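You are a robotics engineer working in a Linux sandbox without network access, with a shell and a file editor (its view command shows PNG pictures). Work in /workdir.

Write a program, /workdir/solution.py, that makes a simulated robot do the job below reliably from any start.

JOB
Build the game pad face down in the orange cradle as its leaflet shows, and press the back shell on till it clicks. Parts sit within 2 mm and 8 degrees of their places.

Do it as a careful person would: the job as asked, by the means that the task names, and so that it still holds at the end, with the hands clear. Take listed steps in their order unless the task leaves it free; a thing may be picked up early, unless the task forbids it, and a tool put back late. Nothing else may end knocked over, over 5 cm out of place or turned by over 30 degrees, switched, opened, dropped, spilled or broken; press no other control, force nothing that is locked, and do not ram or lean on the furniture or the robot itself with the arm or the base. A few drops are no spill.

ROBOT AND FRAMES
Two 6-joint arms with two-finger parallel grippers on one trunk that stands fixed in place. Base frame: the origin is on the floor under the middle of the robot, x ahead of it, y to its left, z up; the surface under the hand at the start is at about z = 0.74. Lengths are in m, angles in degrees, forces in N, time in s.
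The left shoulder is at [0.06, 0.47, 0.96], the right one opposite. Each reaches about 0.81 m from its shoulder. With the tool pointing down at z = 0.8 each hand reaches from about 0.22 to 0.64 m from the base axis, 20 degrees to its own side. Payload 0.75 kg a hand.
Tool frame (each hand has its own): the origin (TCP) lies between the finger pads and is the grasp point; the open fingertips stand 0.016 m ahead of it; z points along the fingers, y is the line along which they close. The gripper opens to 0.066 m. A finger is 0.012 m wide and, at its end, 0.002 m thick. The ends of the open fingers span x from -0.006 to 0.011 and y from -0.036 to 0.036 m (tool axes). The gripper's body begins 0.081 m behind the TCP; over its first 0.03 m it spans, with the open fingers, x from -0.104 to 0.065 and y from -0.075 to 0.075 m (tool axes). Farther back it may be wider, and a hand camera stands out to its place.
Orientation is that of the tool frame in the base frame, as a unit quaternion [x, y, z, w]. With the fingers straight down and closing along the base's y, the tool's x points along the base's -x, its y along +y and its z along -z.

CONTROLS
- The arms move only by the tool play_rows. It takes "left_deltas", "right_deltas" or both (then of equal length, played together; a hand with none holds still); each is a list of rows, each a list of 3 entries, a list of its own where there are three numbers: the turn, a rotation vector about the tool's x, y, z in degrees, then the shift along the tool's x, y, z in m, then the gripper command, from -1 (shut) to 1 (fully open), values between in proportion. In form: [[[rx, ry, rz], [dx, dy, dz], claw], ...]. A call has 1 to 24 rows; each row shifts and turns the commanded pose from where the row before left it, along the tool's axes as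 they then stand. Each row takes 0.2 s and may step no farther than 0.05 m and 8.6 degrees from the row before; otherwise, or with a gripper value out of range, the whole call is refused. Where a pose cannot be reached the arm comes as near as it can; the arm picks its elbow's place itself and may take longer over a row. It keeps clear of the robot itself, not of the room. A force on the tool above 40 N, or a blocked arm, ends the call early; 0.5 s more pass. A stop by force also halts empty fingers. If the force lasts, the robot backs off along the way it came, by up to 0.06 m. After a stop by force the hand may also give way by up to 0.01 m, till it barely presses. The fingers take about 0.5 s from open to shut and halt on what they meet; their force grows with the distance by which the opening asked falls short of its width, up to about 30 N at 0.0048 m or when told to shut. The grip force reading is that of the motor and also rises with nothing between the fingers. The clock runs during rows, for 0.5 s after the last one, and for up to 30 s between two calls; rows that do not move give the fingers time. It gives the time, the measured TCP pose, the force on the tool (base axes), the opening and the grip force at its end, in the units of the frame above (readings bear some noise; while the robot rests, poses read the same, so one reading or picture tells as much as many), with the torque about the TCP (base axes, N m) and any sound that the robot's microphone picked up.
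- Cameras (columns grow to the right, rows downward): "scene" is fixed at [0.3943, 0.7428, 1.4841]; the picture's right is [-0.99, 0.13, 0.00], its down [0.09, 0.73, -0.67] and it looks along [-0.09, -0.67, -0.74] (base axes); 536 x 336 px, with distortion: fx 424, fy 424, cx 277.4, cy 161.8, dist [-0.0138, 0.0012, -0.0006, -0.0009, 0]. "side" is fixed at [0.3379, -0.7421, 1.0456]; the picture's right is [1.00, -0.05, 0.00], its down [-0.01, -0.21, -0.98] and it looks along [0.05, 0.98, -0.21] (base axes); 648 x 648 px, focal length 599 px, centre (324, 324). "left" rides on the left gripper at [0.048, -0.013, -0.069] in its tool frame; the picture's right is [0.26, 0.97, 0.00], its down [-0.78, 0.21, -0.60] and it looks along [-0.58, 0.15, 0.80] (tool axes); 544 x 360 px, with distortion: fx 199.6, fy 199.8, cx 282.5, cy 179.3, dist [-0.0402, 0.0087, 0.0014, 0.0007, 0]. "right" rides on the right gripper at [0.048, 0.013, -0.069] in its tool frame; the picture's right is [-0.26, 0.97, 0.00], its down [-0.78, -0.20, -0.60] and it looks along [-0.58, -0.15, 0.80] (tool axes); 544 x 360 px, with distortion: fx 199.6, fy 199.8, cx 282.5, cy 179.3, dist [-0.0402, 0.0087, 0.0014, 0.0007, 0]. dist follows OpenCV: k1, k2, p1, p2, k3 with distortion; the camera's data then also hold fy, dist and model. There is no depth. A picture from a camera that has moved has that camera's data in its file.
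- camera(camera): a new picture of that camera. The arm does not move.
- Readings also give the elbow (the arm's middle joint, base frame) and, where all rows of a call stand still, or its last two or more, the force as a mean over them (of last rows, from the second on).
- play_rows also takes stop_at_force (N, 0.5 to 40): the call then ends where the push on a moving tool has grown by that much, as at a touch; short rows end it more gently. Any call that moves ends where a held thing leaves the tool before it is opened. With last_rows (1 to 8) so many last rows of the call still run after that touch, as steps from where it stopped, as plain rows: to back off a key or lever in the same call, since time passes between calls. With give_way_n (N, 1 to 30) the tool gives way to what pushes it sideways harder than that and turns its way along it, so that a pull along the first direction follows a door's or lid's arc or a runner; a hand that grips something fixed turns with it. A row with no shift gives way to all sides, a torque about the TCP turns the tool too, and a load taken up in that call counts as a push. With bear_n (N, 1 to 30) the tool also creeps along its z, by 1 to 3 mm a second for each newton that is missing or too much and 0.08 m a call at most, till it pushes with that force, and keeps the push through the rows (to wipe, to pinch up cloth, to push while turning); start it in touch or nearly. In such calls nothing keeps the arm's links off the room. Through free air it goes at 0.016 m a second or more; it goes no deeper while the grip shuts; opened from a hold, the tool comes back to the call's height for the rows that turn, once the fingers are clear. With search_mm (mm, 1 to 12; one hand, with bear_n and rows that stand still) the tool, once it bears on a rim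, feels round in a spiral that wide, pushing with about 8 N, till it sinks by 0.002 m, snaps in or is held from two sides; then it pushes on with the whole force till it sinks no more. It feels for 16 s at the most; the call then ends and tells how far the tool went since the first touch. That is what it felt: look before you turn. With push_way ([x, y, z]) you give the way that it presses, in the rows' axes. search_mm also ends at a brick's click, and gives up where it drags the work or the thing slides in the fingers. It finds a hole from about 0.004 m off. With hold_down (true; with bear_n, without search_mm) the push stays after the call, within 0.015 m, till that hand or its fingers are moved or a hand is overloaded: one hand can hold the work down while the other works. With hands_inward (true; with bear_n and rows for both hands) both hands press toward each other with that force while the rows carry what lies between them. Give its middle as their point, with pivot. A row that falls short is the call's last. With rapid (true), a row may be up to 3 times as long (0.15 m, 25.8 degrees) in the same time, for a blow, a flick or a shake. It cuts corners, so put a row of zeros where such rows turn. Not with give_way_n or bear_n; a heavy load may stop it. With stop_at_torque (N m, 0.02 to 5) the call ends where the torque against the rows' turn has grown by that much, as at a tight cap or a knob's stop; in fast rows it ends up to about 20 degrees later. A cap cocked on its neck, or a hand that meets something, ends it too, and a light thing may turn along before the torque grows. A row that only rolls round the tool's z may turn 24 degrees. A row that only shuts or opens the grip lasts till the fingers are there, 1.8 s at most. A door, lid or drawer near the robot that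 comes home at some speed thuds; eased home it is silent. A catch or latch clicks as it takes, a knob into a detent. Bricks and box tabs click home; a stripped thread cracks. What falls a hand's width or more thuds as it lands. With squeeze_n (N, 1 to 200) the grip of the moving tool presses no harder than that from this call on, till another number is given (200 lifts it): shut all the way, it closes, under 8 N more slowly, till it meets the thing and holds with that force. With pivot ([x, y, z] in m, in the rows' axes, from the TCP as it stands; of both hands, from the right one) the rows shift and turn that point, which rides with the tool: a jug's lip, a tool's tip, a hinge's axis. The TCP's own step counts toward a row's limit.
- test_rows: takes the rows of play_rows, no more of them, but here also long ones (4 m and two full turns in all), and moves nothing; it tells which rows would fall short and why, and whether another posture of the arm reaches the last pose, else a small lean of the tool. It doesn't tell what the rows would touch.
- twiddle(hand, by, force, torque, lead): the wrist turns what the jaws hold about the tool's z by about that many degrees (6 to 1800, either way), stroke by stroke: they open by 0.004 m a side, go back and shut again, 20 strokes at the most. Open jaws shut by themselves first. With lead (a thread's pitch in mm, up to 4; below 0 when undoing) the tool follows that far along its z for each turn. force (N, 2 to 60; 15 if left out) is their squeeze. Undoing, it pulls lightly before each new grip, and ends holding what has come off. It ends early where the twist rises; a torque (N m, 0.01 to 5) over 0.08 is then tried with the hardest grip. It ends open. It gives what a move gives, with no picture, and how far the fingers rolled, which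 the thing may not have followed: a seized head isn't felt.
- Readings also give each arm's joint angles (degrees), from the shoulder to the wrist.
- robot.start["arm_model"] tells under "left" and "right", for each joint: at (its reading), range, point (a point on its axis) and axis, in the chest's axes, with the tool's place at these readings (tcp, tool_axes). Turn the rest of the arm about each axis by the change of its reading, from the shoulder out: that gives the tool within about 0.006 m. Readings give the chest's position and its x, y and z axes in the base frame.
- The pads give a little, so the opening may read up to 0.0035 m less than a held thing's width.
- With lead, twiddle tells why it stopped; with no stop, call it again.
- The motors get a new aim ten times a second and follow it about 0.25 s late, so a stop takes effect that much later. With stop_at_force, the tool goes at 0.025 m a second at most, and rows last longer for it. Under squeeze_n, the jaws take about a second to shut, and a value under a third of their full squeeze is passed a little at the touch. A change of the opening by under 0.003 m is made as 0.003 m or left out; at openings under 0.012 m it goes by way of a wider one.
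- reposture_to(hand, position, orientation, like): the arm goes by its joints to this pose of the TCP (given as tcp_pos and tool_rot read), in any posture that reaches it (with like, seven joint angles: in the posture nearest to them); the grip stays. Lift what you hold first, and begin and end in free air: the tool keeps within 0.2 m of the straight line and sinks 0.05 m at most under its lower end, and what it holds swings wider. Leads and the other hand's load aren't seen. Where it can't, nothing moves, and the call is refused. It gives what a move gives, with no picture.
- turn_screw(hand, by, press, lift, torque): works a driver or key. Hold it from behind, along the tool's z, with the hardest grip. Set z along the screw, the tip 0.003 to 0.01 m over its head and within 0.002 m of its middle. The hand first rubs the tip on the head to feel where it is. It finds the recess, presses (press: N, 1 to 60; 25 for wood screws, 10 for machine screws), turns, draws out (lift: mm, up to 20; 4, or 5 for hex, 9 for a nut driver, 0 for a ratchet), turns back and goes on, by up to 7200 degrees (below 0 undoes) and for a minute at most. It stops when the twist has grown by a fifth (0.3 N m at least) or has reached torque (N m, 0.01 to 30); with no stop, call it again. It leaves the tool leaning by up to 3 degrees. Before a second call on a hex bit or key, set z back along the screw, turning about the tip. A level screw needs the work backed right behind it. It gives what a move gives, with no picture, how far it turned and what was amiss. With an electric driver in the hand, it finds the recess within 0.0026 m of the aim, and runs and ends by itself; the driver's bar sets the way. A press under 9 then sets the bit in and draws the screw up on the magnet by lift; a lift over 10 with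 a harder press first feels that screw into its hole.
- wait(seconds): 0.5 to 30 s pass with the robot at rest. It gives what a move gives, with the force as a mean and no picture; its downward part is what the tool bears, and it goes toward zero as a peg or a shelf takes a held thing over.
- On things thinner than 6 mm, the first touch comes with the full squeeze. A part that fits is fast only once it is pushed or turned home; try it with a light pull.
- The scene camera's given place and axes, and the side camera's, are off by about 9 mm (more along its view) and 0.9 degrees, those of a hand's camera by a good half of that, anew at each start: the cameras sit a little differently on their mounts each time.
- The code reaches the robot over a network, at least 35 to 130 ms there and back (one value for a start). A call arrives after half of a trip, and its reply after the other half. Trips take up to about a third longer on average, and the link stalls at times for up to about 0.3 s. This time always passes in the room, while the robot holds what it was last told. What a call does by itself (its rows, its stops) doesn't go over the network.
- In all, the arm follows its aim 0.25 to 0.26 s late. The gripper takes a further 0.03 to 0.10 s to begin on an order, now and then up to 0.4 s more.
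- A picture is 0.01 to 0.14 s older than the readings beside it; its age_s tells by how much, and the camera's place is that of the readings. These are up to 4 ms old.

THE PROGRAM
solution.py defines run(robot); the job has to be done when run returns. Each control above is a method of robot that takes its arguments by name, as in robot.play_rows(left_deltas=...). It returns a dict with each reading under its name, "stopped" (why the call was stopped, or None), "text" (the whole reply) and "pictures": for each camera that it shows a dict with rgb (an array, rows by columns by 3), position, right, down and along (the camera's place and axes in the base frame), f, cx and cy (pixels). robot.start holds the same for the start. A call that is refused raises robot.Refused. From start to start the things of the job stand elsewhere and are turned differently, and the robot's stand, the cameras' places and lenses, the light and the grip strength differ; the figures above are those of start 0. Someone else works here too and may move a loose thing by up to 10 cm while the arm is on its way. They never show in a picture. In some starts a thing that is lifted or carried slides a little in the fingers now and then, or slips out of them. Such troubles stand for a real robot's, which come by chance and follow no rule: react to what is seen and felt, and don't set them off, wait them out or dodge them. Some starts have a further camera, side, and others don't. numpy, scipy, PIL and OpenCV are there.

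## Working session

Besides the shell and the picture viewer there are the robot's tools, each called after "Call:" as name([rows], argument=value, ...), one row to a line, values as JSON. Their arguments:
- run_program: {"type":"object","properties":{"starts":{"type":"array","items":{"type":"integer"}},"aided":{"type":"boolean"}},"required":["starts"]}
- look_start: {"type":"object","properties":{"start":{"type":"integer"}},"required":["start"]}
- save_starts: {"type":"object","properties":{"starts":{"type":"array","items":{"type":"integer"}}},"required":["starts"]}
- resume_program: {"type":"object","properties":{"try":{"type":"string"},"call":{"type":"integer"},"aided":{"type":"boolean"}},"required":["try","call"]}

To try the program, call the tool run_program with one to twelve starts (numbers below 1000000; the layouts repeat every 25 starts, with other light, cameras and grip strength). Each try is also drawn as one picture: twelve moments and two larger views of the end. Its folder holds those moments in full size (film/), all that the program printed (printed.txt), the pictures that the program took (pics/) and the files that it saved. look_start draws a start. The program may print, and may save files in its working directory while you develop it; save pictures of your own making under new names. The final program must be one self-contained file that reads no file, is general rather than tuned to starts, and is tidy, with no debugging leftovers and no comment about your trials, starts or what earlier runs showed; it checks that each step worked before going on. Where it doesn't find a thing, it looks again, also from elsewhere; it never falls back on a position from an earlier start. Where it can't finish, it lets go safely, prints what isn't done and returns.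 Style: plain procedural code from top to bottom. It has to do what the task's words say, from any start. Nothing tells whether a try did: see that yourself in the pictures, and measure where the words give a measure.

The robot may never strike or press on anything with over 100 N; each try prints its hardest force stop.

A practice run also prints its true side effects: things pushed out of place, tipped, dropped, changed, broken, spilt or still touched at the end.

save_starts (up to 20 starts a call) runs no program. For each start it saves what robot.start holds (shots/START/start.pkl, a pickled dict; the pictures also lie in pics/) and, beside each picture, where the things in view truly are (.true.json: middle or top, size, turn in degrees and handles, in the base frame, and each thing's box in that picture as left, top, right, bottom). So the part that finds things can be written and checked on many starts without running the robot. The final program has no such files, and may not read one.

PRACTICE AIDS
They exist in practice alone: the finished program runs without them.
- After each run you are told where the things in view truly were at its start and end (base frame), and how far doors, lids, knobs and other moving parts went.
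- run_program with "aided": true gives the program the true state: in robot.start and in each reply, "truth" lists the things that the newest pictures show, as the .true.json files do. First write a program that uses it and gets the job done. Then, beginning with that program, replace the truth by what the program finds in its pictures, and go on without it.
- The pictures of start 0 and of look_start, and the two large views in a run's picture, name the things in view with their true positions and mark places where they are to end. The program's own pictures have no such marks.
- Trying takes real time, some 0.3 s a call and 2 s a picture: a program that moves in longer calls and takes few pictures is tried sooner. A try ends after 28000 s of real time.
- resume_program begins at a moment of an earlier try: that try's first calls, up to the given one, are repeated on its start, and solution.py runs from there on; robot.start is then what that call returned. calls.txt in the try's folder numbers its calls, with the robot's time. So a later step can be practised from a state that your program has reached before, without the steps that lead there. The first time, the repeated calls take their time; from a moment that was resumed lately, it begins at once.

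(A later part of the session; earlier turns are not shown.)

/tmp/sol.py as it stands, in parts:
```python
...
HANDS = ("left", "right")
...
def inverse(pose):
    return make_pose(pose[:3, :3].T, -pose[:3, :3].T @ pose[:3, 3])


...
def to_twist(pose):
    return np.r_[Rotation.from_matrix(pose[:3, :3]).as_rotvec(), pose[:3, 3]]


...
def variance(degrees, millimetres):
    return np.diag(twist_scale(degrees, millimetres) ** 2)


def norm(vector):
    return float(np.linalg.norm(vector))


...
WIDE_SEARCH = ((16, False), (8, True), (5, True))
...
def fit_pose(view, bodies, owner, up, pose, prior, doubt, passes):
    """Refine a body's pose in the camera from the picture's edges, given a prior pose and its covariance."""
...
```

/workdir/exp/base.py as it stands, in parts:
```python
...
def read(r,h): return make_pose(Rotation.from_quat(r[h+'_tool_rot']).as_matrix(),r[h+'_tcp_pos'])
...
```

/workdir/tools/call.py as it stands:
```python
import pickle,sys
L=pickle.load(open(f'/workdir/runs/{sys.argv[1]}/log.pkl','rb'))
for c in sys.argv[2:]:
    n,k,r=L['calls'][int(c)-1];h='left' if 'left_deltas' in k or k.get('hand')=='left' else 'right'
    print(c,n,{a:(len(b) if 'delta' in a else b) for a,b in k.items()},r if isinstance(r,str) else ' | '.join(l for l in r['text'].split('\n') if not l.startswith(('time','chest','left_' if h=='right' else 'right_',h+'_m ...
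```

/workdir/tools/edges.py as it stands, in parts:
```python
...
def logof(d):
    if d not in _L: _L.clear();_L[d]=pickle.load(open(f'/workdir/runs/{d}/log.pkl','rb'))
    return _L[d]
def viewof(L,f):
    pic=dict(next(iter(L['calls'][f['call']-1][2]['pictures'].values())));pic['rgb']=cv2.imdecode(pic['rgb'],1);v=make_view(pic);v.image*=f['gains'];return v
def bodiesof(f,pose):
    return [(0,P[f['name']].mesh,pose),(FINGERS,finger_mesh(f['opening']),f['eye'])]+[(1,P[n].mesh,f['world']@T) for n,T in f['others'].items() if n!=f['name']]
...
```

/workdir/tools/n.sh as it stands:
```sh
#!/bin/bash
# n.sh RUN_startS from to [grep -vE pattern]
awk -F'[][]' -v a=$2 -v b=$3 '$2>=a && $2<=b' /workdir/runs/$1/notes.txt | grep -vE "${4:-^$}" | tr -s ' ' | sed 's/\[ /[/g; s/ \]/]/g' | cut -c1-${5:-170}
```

View /tmp/a.png

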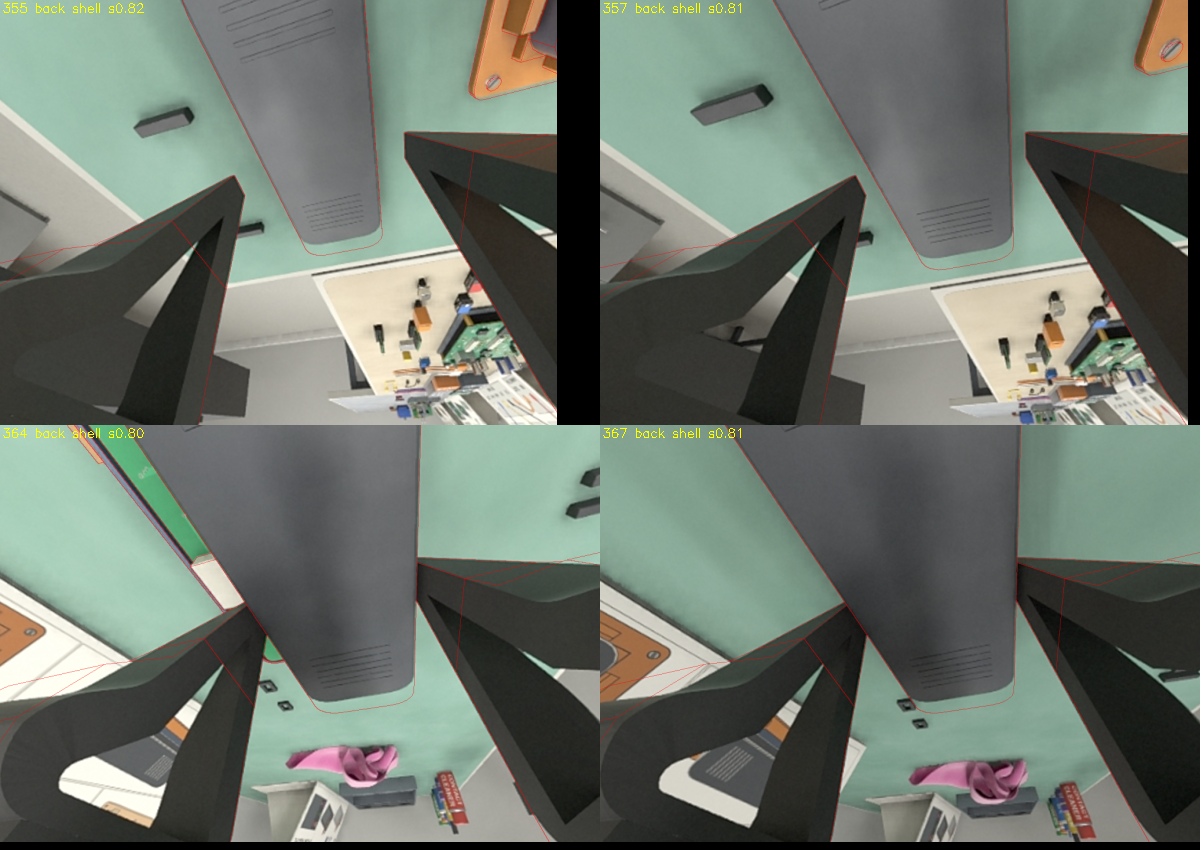

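View /tmp/b.png

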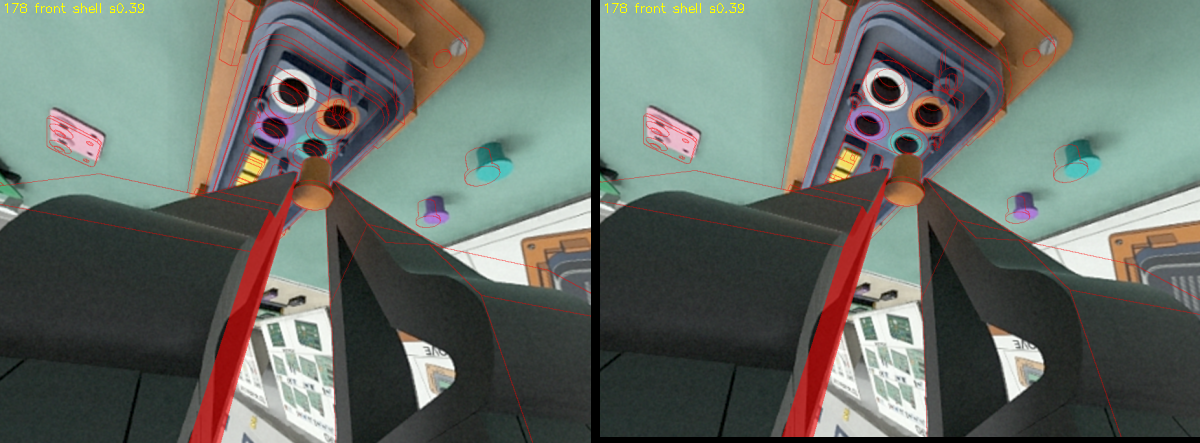

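```bash
cd /workdir && export OMP_NUM_THREADS=1 OPENBLAS_NUM_THREADS=1 && tools/n.sh 020_start117 10 16 'nudge|recog| none' 120; tools/n.sh 020_start117 17 131 'nudge|recog| none| rub|lower' 140 | awk '/plan|RESULT|put down|closed/ || /track/' | grep -E "plan|put|TRUE|\[(8[0-9]|9[0-9]|10[0-9])\]|\[(5[0-9]|6[0-9])\]" | cut -c1-135
```

```text
[12] track cradle s0.94 q0.65 n225 t0.01 d0.44 [-3.17 -0.06 -0.65 -4.82 -16.43 -1.32]
[12] track front shell s0.92 q0.58 n278 t0.01 d0.38 [-0.62 -0.48 0.45 -0.31 0.68 -0.08]
[12] track direction key s0.86 q0.66 n43 t0.01 d0.37 [-0.03 0.02 0.11 2.56 1.43 6.33]
[12] track direction contact pad s0.95 q0.66 n164 t0.01 d0.35 [-0.03 -2.21 -0.37 6.31 0.61 -3.01]
[12] track button contact pad s0.92 q0.69 n149 t0.00 d0.37 [0.25 -1.29 -0.04 -0.49 0.25 -0.51]
[12] track orange button s1.00 q0.79 n25 t0.02 d0.44 [-0.08 -0.66 0.46 -0.42 -1.39 1.49]
[12] track teal button s1.00 q0.82 n27 t0.01 d0.45 [-0.02 -0.29 -2.04 -0.47 -0.06 0.61]
[12] track purple button s1.00 q0.80 n29 t0.01 d0.48 [0.16 -0.37 -3.57 -0.14 -0.2 -0.7]
[12] track second menu key s1.00 q0.84 n31 t0.01 d0.38 [-0.18 -0.03 -2.2 0.2 -0.39 0.76]
[14] track front shell s0.97 q0.71 n1086 t0.01 d0.39 [-0.1 0.32 -0.02 -3.79 -0.86 -1.46]
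[14] track back shell s1.00 q0.94 n46 t0.05 d0.55 [-0.39 -0.42 -0.1 -1.03 -1.23 -3.13]
[14] track circuit board s1.00 q0.78 n82 t0.00 d0.51 [-0.95 1.12 -0.45 -4.51 1.01 4.08]
[14] track direction key s1.00 q0.85 n20 t0.01 d0.37 [-0.11 0.08 2.06 -0.21 0.31 0.33]
[14] track direction contact pad s0.88 q0.63 n189 t0.01 d0.34 [0.15 0.71 -0.34 -0.16 0.28 -0.29]
[14] track button contact pad s0.96 q0.74 n136 t0.00 d0.40 [-0.02 -0.31 -0.55 0.47 0.04 0.29]
[14] track menu contact pad s0.98 q0.75 n147 t0.00 d0.47 [0.75 0.74 -0.14 -0.33 -0.02 -1.35]
[14] track orange button s1.00 q0.80 n26 t0.02 d0.42 [-0.17 -0.23 -1.16 -0.6 -0.36 0.66]
[14] track first menu key s1.00 q0.88 n13 t0.02 d0.45 [0.02 -0.04 5.33 0.07 0.26 0.25]
[14] track second menu key s1.00 q0.74 n28 t0.01 d0.35 [0.02 0.04 -1.77 0.03 -0.21 0.18]
[16] track cradle s0.97 q0.66 n778 t0.01 d0.40 [-0.03 0.25 0.03 -2. -0.31 -3.13]
[16] track back shell s1.00 q0.91 n260 t0.01 d0.51 [0.28 -0.79 0.7 -0.71 -2.06 -2.79]
[16] track direction key s0.74 q0.52 n53 t0.01 d0.34 [-0.1 -0.31 -0.02 1.39 -0.58 4.98]
[16] track direction contact pad s1.00 q0.95 n43 t0.01 d0.33 [-0.96 -0.14 -0.43 0.12 -0. 1.06]
[16] track orange button s1.00 q0.72 n29 t0.02 d0.37 [-0.13 -0.15 6.74 -0.52 -0.11 0.31]
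[16] track first menu key s0.98 q0.84 n61 t0.02 d0.41 [0.15 0.27 8.7 0.3 0.43 -0.37]
[16] track second menu key s1.00 q0.83 n30 t0.01 d0.33 [0.02 -0.02 1.46 -0.01 -0.37 0.28]
[16] ===== front shell t 37.00
[16] plan front shell right (0, 0, 9, 0, 58) lean 0 cost 1.04 spot None q [60. 57. 56. -0. 68. -29.]
[19] plan front shell right (0, 0, 9, 0, 58) lean 0 cost 0.45 spot None q [60. 57. 55. -0. 68. -29.]
[45] RESULT front shell True [0.26 -0.26 -0.01 1.42 0.22 0.17] TRUE [463, -65, 763] y-90 t0
[47] plan first menu key right (0, 0, 12.6, 0, 9.4) lean 10 cost 0.45 spot None q [49. 42. 84. -5. 44. -155.]
[50] plan first menu key right (0, 0, 12.6, 0, 9.4) lean -10 cost 0.62 spot None q [49. 43. 82. -3. 45. 16.]
[54] track first menu key s1.00 q0.66 n82 t0.01 d0.14 [-0.28 0.4 3.18 -1.43 -0.83 0.31]
[54] plan first menu key right (0, 0, 12.6, 0, 9.4) lean -10 cost 0.18 spot None q [48. 43. 82. -3. 45. 13.]
[56] track first menu key s0.83 q0.29 n88 t0.00 d0.11 [0.17 -0.12 0.53 -0.49 -0.29 -0.25]
[58] closed 8.40 of 9.40 force 33.60 [-2.8, -3.0, 1.7]
[60] track front shell s0.95 q0.69 n835 t0.02 d0.14 [-0.29 0.16 0. -0.63 -0.72 0.12]
[60] track first menu key s0.83 q0.44 n45 t0.00 d0.10 [-0.02 -1.96 0.46 0.1 -0.01 -0.05]
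[62] track front shell s0.88 q0.63 n1025 t0.02 d0.12 [-0.13 0.05 -0.08 -0.4 0.17 0.34]
[62] track first menu key s0.91 q0.43 n49 t0.00 d0.10 [2.02 -0.65 -1.73 0.49 0.42 0.5]
[64] track front shell s0.90 q0.60 n1042 t0.02 d0.11 [0.02 0.07 0.01 -0.01 -0.06 0.09]
[64] track first menu key s0.96 q0.50 n53 t0.00 d0.10 [-0.61 -1.4 -1.18 -0.27 -0.02 -0.81]
[79] RESULT first menu key True [-0.3 -0.23 -0.01 -0.02 -0.01 0.11] TRUE [453, -55, 755] y-90 t0
[79] plan second menu key left (0, 0, 12.6, 0, 9.4) lean 0 cost 3.56 spot [0.36 0.] q [-38. 47. 73. -0. 59. 4.]
[82] plan second menu key left (0, 0, 12.6, 0, 9.4) lean 0 cost 3.04 spot [0.36 0.] q [-37. 48. 73. 0. 59. 4.]
[85] track second menu key s1.00 q0.74 n76 t0.01 d0.14 [0.27 -0.12 1.32 -1.72 -0.64 2.26]
[85] plan second menu key left (0, 0, 12.6, 0, 9.4) lean 0 cost 3.06 spot [0.36 0.] q [-37. 47. 74. 0. 59. 4.]
[87] track second menu key s0.93 q0.39 n96 t0.00 d0.11 [0.23 -0.59 1.91 -1.24 0.32 1.93]
[93] closed 8.40 of 9.40 force 32.90 [-3.0, 2.1, -0.1]
[95] track second menu key s0.72 q0.37 n43 t0.01 d0.11 [4.23 3.17 0.79 0.31 1. -0.35]
[97] track front shell s0.44 q0.23 n460 t0.03 d0.18 [0.24 0.86 -0.13 -9.17 2.86 -0.97]
[97] track second menu key s0.88 q0.56 n51 t0.00 d0.11 [-0.8 0.37 1.04 -0.17 -0. 0.12]
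[98] put down at -0.26
[101] plan second menu key right (0, 0, 12.6, 90, 15) lean 0 cost 0.43 spot None q [57. 56. 56. -0. 68. 56.]
[104] plan second menu key right (0, 0, 12.6, 90, 15) lean 0 cost 0.05 spot None q [57. 55. 59. 0. 67. 56.]
[107] track second menu key s1.00 q0.64 n84 t0.00 d0.14 [0.42 -0.13 -0.39 0.32 -0.64 0.03]
[107] plan second menu key right (0, 0, 12.6, 90, 15) lean 0 cost 0.04 spot None q [57. 55. 59. -0. 66. 56.]
[109] track second menu key s0.99 q0.44 n108 t0.00 d0.11 [1.22 0.09 -1.05 -0.16 -0.22 1.27]
[131] RESULT second menu key True [-0.36 -0.21 0.11 -0.17 0.02 0.13] TRUE [453, -74, 755] y90 t0
[131] plan direction key right (0, 0, 13.5, 30, 30) lean -19 cost 0.99 spot None q [56. 59. 52. -0. 50. 1.]
```

```bash
cd /workdir && export OMP_NUM_THREADS=1 OPENBLAS_NUM_THREADS=1 && cat > /tmp/t.py <<'EOF'
__name__='x'
exec(open('/workdir/tools/edges.py').read())
L=logof('020_start117')
for f in L['fits']:
    if f['call'] in (97,178,180) and f['name']=='front shell':
        v=viewof(L,f);B=bodiesof(f,f['prior'])
        for n,D in ((1,variance(3,8)),(3,variance(3,8))):
            fit=fit_pose(v,B,0,f['world'][:3,2],f['fit']['pose'],f['prior'],D,WIDE_SEARCH*n)
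            print(f['call'],'%.2f'%fit.share,to_twist(inverse(f['prior'])@fit.pose)*_U,'as tool twist',to_twist(inverse(f['eye'])@f['prior']@inverse(fit.pose)@f['eye'])*_U,f['q'].round())
for d in sorted(glob.glob('/workdir/runs/020*')):
    L=logof(d.split('/')[-1]);o=[]
    for h in HANDS:
        S=[to_twist(inverse(f['prior'])@f['fit']['pose'])*_U for f in L['fits'] if f['hand']==h and f['what']=='track' and f['name'] in('front shell','cradle') and f['held']!=f['name'] and f['call']>24 and f['fit']['count']>200]
        if S: o.append('%s n%d max %.1f mm %.1f deg'%(h[0],len(S),max(norm(s[3:]) for s in S),max(norm(s[:3]) for s in S)))
    print(d[-3:],o)
EOF
python /tmp/t.py
```

```text
97 0.90 [ 0.09  1.01  0.19 -5.84  2.39 -0.6 ] as tool twist [ 0.09 -1.    0.24 -5.02 -2.16  0.34] [-58.  56.  54.  -1.  68.  32.]
97 0.91 [ 0.1   1.04  0.2  -5.86  2.37 -0.61] as tool twist [ 0.1  -1.02  0.25 -5.   -2.13  0.34] [-58.  56.  54.  -1.  68.  32.]
178 0.35 [-1.31 -3.64 -0.45 -8.94  1.08  3.16] as tool twist [ -2.21   3.16   0.56 -10.05  -5.93   5.21] [-47.  52.  61. -16.  43.  38.]
178 0.35 [-0.93 -4.04 -0.55 -8.77  1.02  3.55] as tool twist [ -2.02   3.65   0.35 -10.25  -5.63   5.43] [-47.  52.  61. -16.  43.  38.]
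180 0.33 [ -4.02  -0.67  -0.06 -10.07   1.21   1.39] as tool twist [-3.66 -0.43  1.74 -7.91 -6.76  4.42] [-47.  53.  61. -16.  41.  38.]
180 0.83 [ 0.17  0.71  0.1  -6.74  2.09 -1.5 ] as tool twist [ 0.36 -0.64 -0.07 -5.29 -3.49  1.69] [-47.  53.  61. -16.  41.  38.]
113 ['l n37 max 1.3 mm 0.8 deg', 'r n6 max 1.4 mm 0.4 deg']
114 ['l n12 max 3.5 mm 0.8 deg', 'r n35 max 3.0 mm 1.0 deg']
115 ['l n18 max 2.4 mm 0.8 deg', 'r n23 max 2.6 mm 0.9 deg']
116 ['l n1 max 0.4 mm 0.1 deg', 'r n41 max 3.9 mm 1.2 deg']
117 ['l n91 max 23.5 mm 3.8 deg', 'r n17 max 3.8 mm 0.6 deg']
118 ['l n20 max 1.8 mm 0.6 deg', 'r n27 max 2.4 mm 0.9 deg']
119 ['l n1 max 2.5 mm 0.7 deg', 'r n44 max 2.5 mm 0.8 deg']
120 ['l n17 max 2.3 mm 0.6 deg', 'r n26 max 2.2 mm 2.1 deg']
121 ['l n2 max 3.5 mm 1.0 deg', 'r n33 max 1.7 mm 1.4 deg']
122 ['l n1 max 2.2 mm 0.3 deg', 'r n51 max 1.4 mm 0.6 deg']
123 ['l n30 max 3.9 mm 1.5 deg', 'r n22 max 3.6 mm 1.1 deg']
124 ['l n17 max 2.2 mm 0.9 deg', 'r n34 max 4.6 mm 0.6 deg']
```

```bash
cd /workdir && export OMP_NUM_THREADS=1 OPENBLAS_NUM_THREADS=1 && grep -n "===== direction contact" runs/020_start121/notes.txt; tools/n.sh 020_start121 268 300 'nudge|track| rub' 140 | head -24; echo; tools/n.sh 020_start124 277 325 'nudge|recog| rub' 140; tools/n.sh 020_start124 378 392 'nudge|recog| rub' 200; echo;  tools/n.sh 020_start119 286 300 'nudge| rub' 240
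```

```text
410:[264] ===== direction contact pad t 378.40
[268] recognise direction contact pad s0.98 q0.71 n448 t0.01 d0.14 [-0.31 0.33 0.23 1.29 -4.28 -4.53]
[268] recognise direction contact pad s0.98 q0.71 n447 t0.01 d0.14 [-0.3 0.34 -6.76 0.76 -4.41 -4.53]
[268] recognise direction contact pad s0.97 q0.71 n446 t0.01 d0.14 [-1.24 16.28 -6.66 -0.51 -4.42 -4.58]
[268] plan direction contact pad left (0, 0, 1, 90, 38) lean -10 cost 5.06 spot [0.4 0.] q [-51. 35. 102. 15. 41. -84.]
[271] plan direction contact pad left (0, 0, 1, 90, 38) lean -10 cost 5.07 spot [0.4 0.] q [-51. 35. 102. 15. 41. -83.]
[276] plan direction contact pad left (0, 0, 1, 0, 46) lean 10 cost 5.37 spot [0.4 0.] q [-48. 42. 87. 4. 60. 18.]
[278] recognise direction contact pad s0.97 q0.74 n465 t0.01 d0.14 [-0.01 0.1 -0.03 -4.32 -0.45 -5.04]
[278] recognise direction contact pad s0.97 q0.74 n464 t0.01 d0.14 [-0. 0.11 -7.02 -4.34 0.08 -5.04]
[278] recognise direction contact pad s0.97 q0.74 n465 t0.01 d0.14 [-0. 0.11 6.97 -4.24 -0.97 -5.04]
[278] plan direction contact pad left (0, 0, 1, 0, 46) lean 10 cost 5.16 spot [0.4 0.] q [-49. 42. 87. 4. 60. 17.]
[281] plan direction contact pad left (0, 0, 1, 0, 46) lean 10 cost 5.04 spot [0.4 0.] q [-49. 42. 87. 4. 60. 17.]
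[286] plan direction contact pad left (-8, 0, 1, 0, 46) lean -10 cost 6.47 spot [0.4 0.] q [-45. 31. 109. -7. 31. 29.]
[288] recognise direction contact pad s0.97 q0.76 n451 t0.01 d0.14 [0.08 0.11 -0.13 -3.73 -0.34 -4.43]
[288] recognise direction contact pad s0.97 q0.76 n452 t0.01 d0.14 [0.08 0.14 6.87 -3.69 -0.79 -4.46]
[288] recognise direction contact pad s0.97 q0.76 n452 t0.01 d0.14 [0.1 0.13 -7.13 -3.76 0.13 -4.44]
[288] plan direction contact pad left (-8, 0, 1, 0, 46) lean -10 cost 6.32 spot [0.4 0.] q [-45. 31. 109. -8. 31. 30.]
[291] plan direction contact pad left (-8, 0, 1, 0, 46) lean -10 cost 6.37 spot [0.4 0.] q [-45. 31. 109. -8. 31. 30.]
[296] plan direction contact pad left (0, 0, 1, 90, 38) lean -27 cost 6.67 spot [0.4 -0.04] q [-37. 44. 86. -25. 67. 136.]
[298] recognise direction contact pad s0.98 q0.75 n519 t0.01 d0.14 [-0.08 -0.33 -0.01 -1.35 2.71 -3.08]
[298] recognise direction contact pad s0.98 q0.75 n521 t0.01 d0.14 [-0.1 -0.33 -7. -0.39 2.98 -3.08]
[298] recognise direction contact pad s0.98 q0.75 n520 t0.01 d0.14 [0.85 -16.28 -6.96 0.47 2.96 -3.05]
[298] plan direction contact pad left (0, 0, 1, 90, 38) lean -27 cost 6.33 spot [0.4 -0.04] q [-37. 44. 87. -25. 66. 135.]

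[277] track front shell s0.98 q0.75 n970 t0.02 d0.13 [0.07 -0.07 -0.33 0.43 -0.33 0.18]
[277] track white button s1.00 q0.91 n84 t0.01 d0.15 [0.95 0.25 1.31 -0.1 -1.8 2.21]
[277] RESULT white button True [0.08 0.01 0.32 -0.02 -0.02 -0.14] TRUE [502, -10, 755] y-90 t0
[277] ===== purple button t 414.20
[277] plan purple button left (0, 0, 13.4, 0, 15) lean 40 cost 5.47 spot None q [-41. 67. 44. 15. 30. 159.]
[282] plan purple button left (0, 0, 13.4, 0, 15) lean 46 cost 5.08 spot None q [-42. 65. 52. 31. 21. 140.]
[285] track purple button s1.00 q0.70 n87 t0.01 d0.13 [-0.41 -0.07 0.02 -0.01 1.01 2.21]
[285] plan purple button left (0, 0, 13.4, 0, 15) lean 46 cost 5.03 spot None q [-42. 65. 52. 31. 21. 140.]
[287] track purple button s1.00 q0.58 n97 t0.01 d0.11 [-0.49 0.28 -5.91 -0.73 0.61 2.]
[291] closed 14.00 of 15.00 force 28.10 [3.4, -3.3, -0.3]
[293] track front shell s0.95 q0.72 n208 t0.06 d0.17 [0.41 -0.09 -0.03 -1.69 0.18 1.4]
[293] track purple button s1.00 q0.81 n63 t0.02 d0.10 [-0.55 0.66 -0.52 -0.19 0.22 1.31]
[295] track front shell s0.93 q0.64 n963 t0.02 d0.14 [-0.06 -0.35 -0.1 -0.23 -1.09 0.49]
[295] track purple button s0.93 q0.68 n55 t0.02 d0.10 [-1.7 0.01 1.51 -0.38 -0.14 1.52]
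[297] track front shell s0.93 q0.63 n955 t0.02 d0.13 [-0.01 0.01 -0.01 0.03 -0.24 0.16]
[297] track purple button s0.40 q0.24 n18 t0.02 d0.10 [-0.18 -0.78 1.32 0.21 -0.19 0.03]
[297] SLIPPED? TRUE [502, -30, 773] y-58 t1
[297] track purple button s0.92 q0.63 n57 t0.02 d0.10 [4.04 0.45 2.01 -0.49 1.92 3.39]
[299] at gate [-0.35 -0.14 0.32 0.12 -0.14 16.87] TRUE [503, -30, 772] y-59 t3
[300] lower [0.08 -0.15 0.1 -0.36 -0.19 9.58] [-3.7, 5.0, 1.8]
[301] lower [-0.45 -0.32 -0.06 0.5 -1.02 8.7] [-1.7, 0.3, 2.0]
[307] lower [0.21 -0.08 0.46 0.72 -0.73 10.96] [-1.7, 0.8, 1.7]
[310] track front shell s0.93 q0.66 n935 t0.02 d0.13 [0.01 -0.06 -0.08 0.04 0.19 0.2]
[310] track purple button s1.00 q0.74 n65 t0.02 d0.10 [-0.61 1.36 0.24 -0.22 -0.4 -1.25]
[312] at gate [-0.13 -0.21 -0.08 0.38 -0.23 14.59] TRUE [504, -31, 766] y-57 t2
[313] lower [-0.35 -0.17 0.09 0.7 -1.65 15.03] [-7.9, 8.9, 7.4]
[315] lower [0.03 -0.49 0.07 0.37 -0.58 14.22] [-5.1, 7.3, 6.4]
[317] lower [-0.19 0.05 0.08 0.11 0.05 11.34] [-3.8, 3.8, 2.5]
[318] lower [-0.21 -0.13 0.12 0.35 -0.2 11.15] [-6.8, 8.1, 6.6]
[324] track front shell s0.90 q0.64 n965 t0.02 d0.13 [-0.1 -0.12 0.01 0.39 0.59 0.38]
[324] track purple button s0.86 q0.66 n59 t0.02 d0.10 [3.58 3.44 0.73 -0.91 1.2 0.73]
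[379] lower [-1.2 -0.7 -0.4 0.27 -5.37 27.66] [-7.3, 9.7, 19.4]
[382] track front shell s0.98 q0.72 n1002 t0.02 d0.13 [0.08 -0.03 -0.1 0.09 0.33 -0.16]
[382] track purple button s0.95 q0.66 n76 t0.02 d0.10 [-0.35 1.68 0.02 -0.69 0.52 1.18]
[383] TEXT play_rows stopped in row 5 (left hand): the force on the tool passed its limit at 44 N (the readings are from after the stop); the commanded pose is now the measured one
[383] STOP stopped in row 5 (left hand): the force on the tool passed its limit at 44 N (the readings are from after the stop); the commanded pose is now the measured one
[383] put down at 40.51
[386] plan purple button right (0, 0, 13.4, 0, 15) lean -19 cost 1.22 spot None q [46. 52. 58. -12. 53. 28.]

[286] track direction contact pad s0.86 q0.62 n598 t0.01 d0.10 [0.03 -0.12 -0.13 0.21 0.03 -0.08]
[288] tips over table 0.74 part 1.70 0.39
[289] closed 36.70 of 38.00 force 8.20 [-2.1, 3.4, 10.4]
[291] track front shell none
[291] track direction contact pad s0.78 q0.48 n552 t0.01 d0.09 [0.43 0.05 0.02 -0.05 0.31 0.28]
[292] TEXT play_rows stopped in row 15 (left hand): the held thing left the tool; the commanded pose is now the measured one
[292] STOP stopped in row 15 (left hand): the held thing left the tool; the commanded pose is now the measured one
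[295] LOST direction contact pad TRUE [384, 47, 742] y-6 t0
[298] track cradle s0.93 q0.66 n140 t0.01 d0.48 [0.11 -0.21 -0.22 -0.23 -0.09 0.62]
[298] track back shell none
[298] track circuit board s0.92 q0.50 n300 t0.00 d0.49 [0.58 -0.07 0.32 -0.38 0.95 -0.01]
[298] track button contact pad s0.94 q0.70 n149 t0.01 d0.35 [0.12 -0.63 -0.45 0.03 0.17 0.59]
[298] recognise direction contact pad s0.92 q0.72 n158 t0.02 d0.36 [-0.3 0.21 0.31 -2.1 1.94 -4.77]
[298] recognise direction contact pad s0.92 q0.71 n153 t0.02 d0.37 [-0.36 -14.58 0.37 0.9 2.31 -6.14]
[298] recognise direction contact pad s0.93 q0.71 n159 t0.02 d0.37 [-15.41 0.24 0.14 -2.06 -1.03 -5.26]
[298] plan direction contact pad right (0, 10, 1, 90, 38) lean 10 cost 1.63 spot None q [56. 57. 55. 4. 59. 151.]
```

```bash
cd /workdir && export OMP_NUM_THREADS=1 OPENBLAS_NUM_THREADS=1 && tools/n.sh 020_start121 269 286 'recog|plan' 160 | head -14; tools/n.sh 020_start124 298 350 'nudge|recog|track front' 140 | grep -vE "rub" | tail -14; tools/n.sh 020_start124 301 308 'nudge|recog|track front' 140; python tools/see.py 020_start124 /tmp/a.png 4 300 295:purple:m60 297:purple:m60 310:purple:m60 324:purple:m60
```

```text
[271] track direction contact pad s0.92 q0.67 n516 t0.01 d0.13 [0.16 -0.02 0.05 0.17 -1.27 -1.]
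[272] nudge [0.75 3.82 -0.23 0.75 -3.39 -0.65] miss [-0.21 0.66 0.07]
[273] track direction contact pad s0.87 q0.65 n605 t0.01 d0.11 [0.09 -0.38 0.03 -0.18 -0.22 0.08]
[274] nudge [0.26 1.77 -0.74 0.28 -0.77 -0.37] miss [-1.33 -0.27 4.]
[275] nudge [0.19 0.63 -0.21 0.02 -0.42 0.29] miss [-1.36 -0.22 3.99]
[276] nudge [-0.49 -3.21 0.38 -0.73 2.6 0.71] miss [-0.05 0.24 1.23]
[281] track direction contact pad s0.98 q0.78 n549 t0.01 d0.13 [-0.11 -0.36 0.13 0.73 -0.42 -0.72]
[282] nudge [0.15 2.31 1.37 -0.07 -3.62 0.21] miss [-0.62 -0.74 -0.37]
[283] track direction contact pad s0.97 q0.71 n654 t0.01 d0.11 [-0.25 -0.17 0.06 -0.55 -0.14 -1.25]
[284] nudge [0.14 0.95 0.78 0.25 -1.89 -0.34] miss [-0.48 -1.68 4.59]
[285] nudge [0.1 0.48 0.17 0.24 -0.57 -0.31] miss [-0.48 -1.68 4.59]
[286] nudge [-0.11 -1.97 -1.41 0.04 3.46 -0.17] miss [0.34 -0.05 0.03]
[315] lower [0.03 -0.49 0.07 0.37 -0.58 14.22] [-5.1, 7.3, 6.4]
[317] lower [-0.19 0.05 0.08 0.11 0.05 11.34] [-3.8, 3.8, 2.5]
[318] lower [-0.21 -0.13 0.12 0.35 -0.2 11.15] [-6.8, 8.1, 6.6]
[324] track purple button s0.86 q0.66 n59 t0.02 d0.10 [3.58 3.44 0.73 -0.91 1.2 0.73]
[326] at gate [-0.12 -0.09 -0.22 -1. 0. 16.17] TRUE [504, -32, 768] y-62 t4
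[327] lower [-0.4 -0.12 -0.06 0.23 -0.91 14.57] [-7.0, 6.7, 5.5]
[329] lower [-0.15 -0.41 0.35 0.9 -0.87 12.03] [-6.4, 8.1, 6.5]
[332] lower [0.23 -0.06 -0.11 0.24 -0.28 9.61] [-6.5, 8.3, 4.8]
[337] track purple button s0.94 q0.66 n73 t0.02 d0.10 [6.05 7.88 5.41 -1.79 1.37 0.18]
[339] at gate [-1.6 0.07 0.43 2.81 -5.54 29.7] TRUE [509, -34, 783] y-61 t2
[340] lower [-1.9 -0.19 0.12 2.34 -6.74 30.31] [-1.5, 3.4, 17.5]
[344] lower [-1.37 -0.72 0.14 4.97 -6.58 27.06] [-1.0, 4.6, 12.5]
[347] lower [-1.5 -0.58 0.02 5.45 -5.76 25.42] [1.0, 2.5, 9.9]
[350] track purple button s0.96 q0.77 n75 t0.02 d0.10 [0.38 2.62 -1.37 -0.45 0.13 0.13]
[301] lower [-0.45 -0.32 -0.06 0.5 -1.02 8.7] [-1.7, 0.3, 2.0]
[302] rub [0.21 -0.06 -0.06 -0.09 0.66 11.31] [3.2, -4.9, -1.9]
[303] rub [-0.08 -0.11 0.09 0.05 1.76 11.29] [2.4, -3.7, -2.7]
[304] rub [0.18 -0.35 0.14 0.56 0.45 11.24] [-4.1, 4.4, 4.3]
[305] rub [0.31 -0.34 -0.07 0.51 -0.43 11.65] [-4.4, 6.0, 1.3]
[306] rub [0.38 -0.03 0.52 0.68 -0.65 10.96] [-8.8, 9.3, 6.2]
[307] lower [0.21 -0.08 0.46 0.72 -0.73 10.96] [-1.7, 0.8, 1.7]
```

View /tmp/a.png

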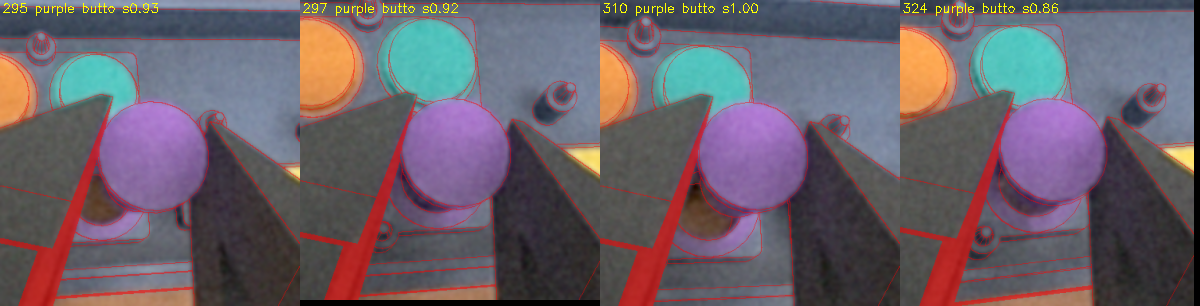

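```bash
cd /workdir && export OMP_NUM_THREADS=1 OPENBLAS_NUM_THREADS=1 && grep -E "eye|tips over" runs/020_start121/notes.txt; python tools/call.py 020_start121 275 285; python tools/call.py 020_start124 332 335 336 338 339 | cut -c1-260; python tools/see.py 020_start121 /tmp/a.png 2 600 273:direction_con:m300 283:direction_con:m300;  ls runs/020_start124/film; grep -E "^(339|350|383) " runs/020_start124/calls.txt | cut -c1-60
```

```text
[0] eye left 0.75 0.58 [0.86 0.92 0.91]
[0] eye right 0.96 0.84 [0.88 0.91 0.91]
275 play_rows {'left_deltas': 2} left_tcp_pos: [0.3655, 0.1564, 0.7567] | left_contact_force: [-7.6, 5.9, 12.1] | left_gripper_width: 0.0466 | left_joint angles: [50.1, 35.5, 0.0, 100.6, -14.1, 43.1, 88.0] | left joints allow a turn about the tool's z of: [260.0, -80.0]
285 play_rows {'left_deltas': 2} left_tcp_pos: [0.363, 0.1474, 0.7565] | left_contact_force: [-1.1, 1.7, 9.3] | left_gripper_width: 0.0541 | left_joint angles: [48.3, 42.4, 0.0, 86.7, -3.8, 61.6, -12.3] | left joints allow a turn about the tool's z of: [160.0, -180.0]
332 play_rows {'left_deltas': 2} left_tcp_pos: [0.5029, -0.0176, 0.7746] | left_contact_force: [-6.5, 8.3, 4.8] | left_gripper_width: 0.014 | left_joint angles: [56.6, 57.5, 0.0, 67.7, -73.2, 31.9, -81.1] | left joints allow a turn about the tool's z of: [90.0
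335 play_rows {'left_deltas': 2} left_tcp_pos: [0.5037, -0.0178, 0.7757] | left_contact_force: [2.1, -2.0, -2.7] | left_gripper_width: 0.014 | left_joint angles: [56.5, 57.6, 0.0, 67.0, -71.3, 32.3, -83.3] | left joints allow a turn about the tool's z of: [90.
336 play_rows {'left_deltas': 3} left_tcp_pos: [0.5039, -0.0187, 0.7866] | left_contact_force: [1.3, -0.7, -3.1] | left_gripper_width: 0.014 | left_joint angles: [57.0, 57.0, 0.0, 66.2, -70.0, 34.4, -83.0] | left joints allow a turn about the tool's z of: [90.
338 play_rows {'left_deltas': 5} left_tcp_pos: [0.5076, -0.0219, 0.7947] | left_contact_force: [0.7, -0.2, 13.0] | left_gripper_width: 0.014 | left_joint angles: [57.7, 57.2, 0.0, 70.5, -93.5, 35.3, -61.9] | left joints allow a turn about the tool's z of: [110
339 play_rows {'left_deltas': 3} left_tcp_pos: [0.5082, -0.0205, 0.7941] | left_contact_force: [2.6, -2.4, 12.4] | left_gripper_width: 0.014 | left_joint angles: [57.6, 57.2, 0.0, 70.6, -93.2, 35.3, -61.6] | left joints allow a turn about the tool's z of: [110
00_0s.png
01_25s.png
02_53s.png
03_89s.png
04_116s.png
05_157s.png
06_196s.png
07_250s.png
08_312s.png
09_437s.png
10_542s.png
11_667s.png
339 507.6 s play_rows
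350 525.5 s camera
383 578.5 s play_rows
```

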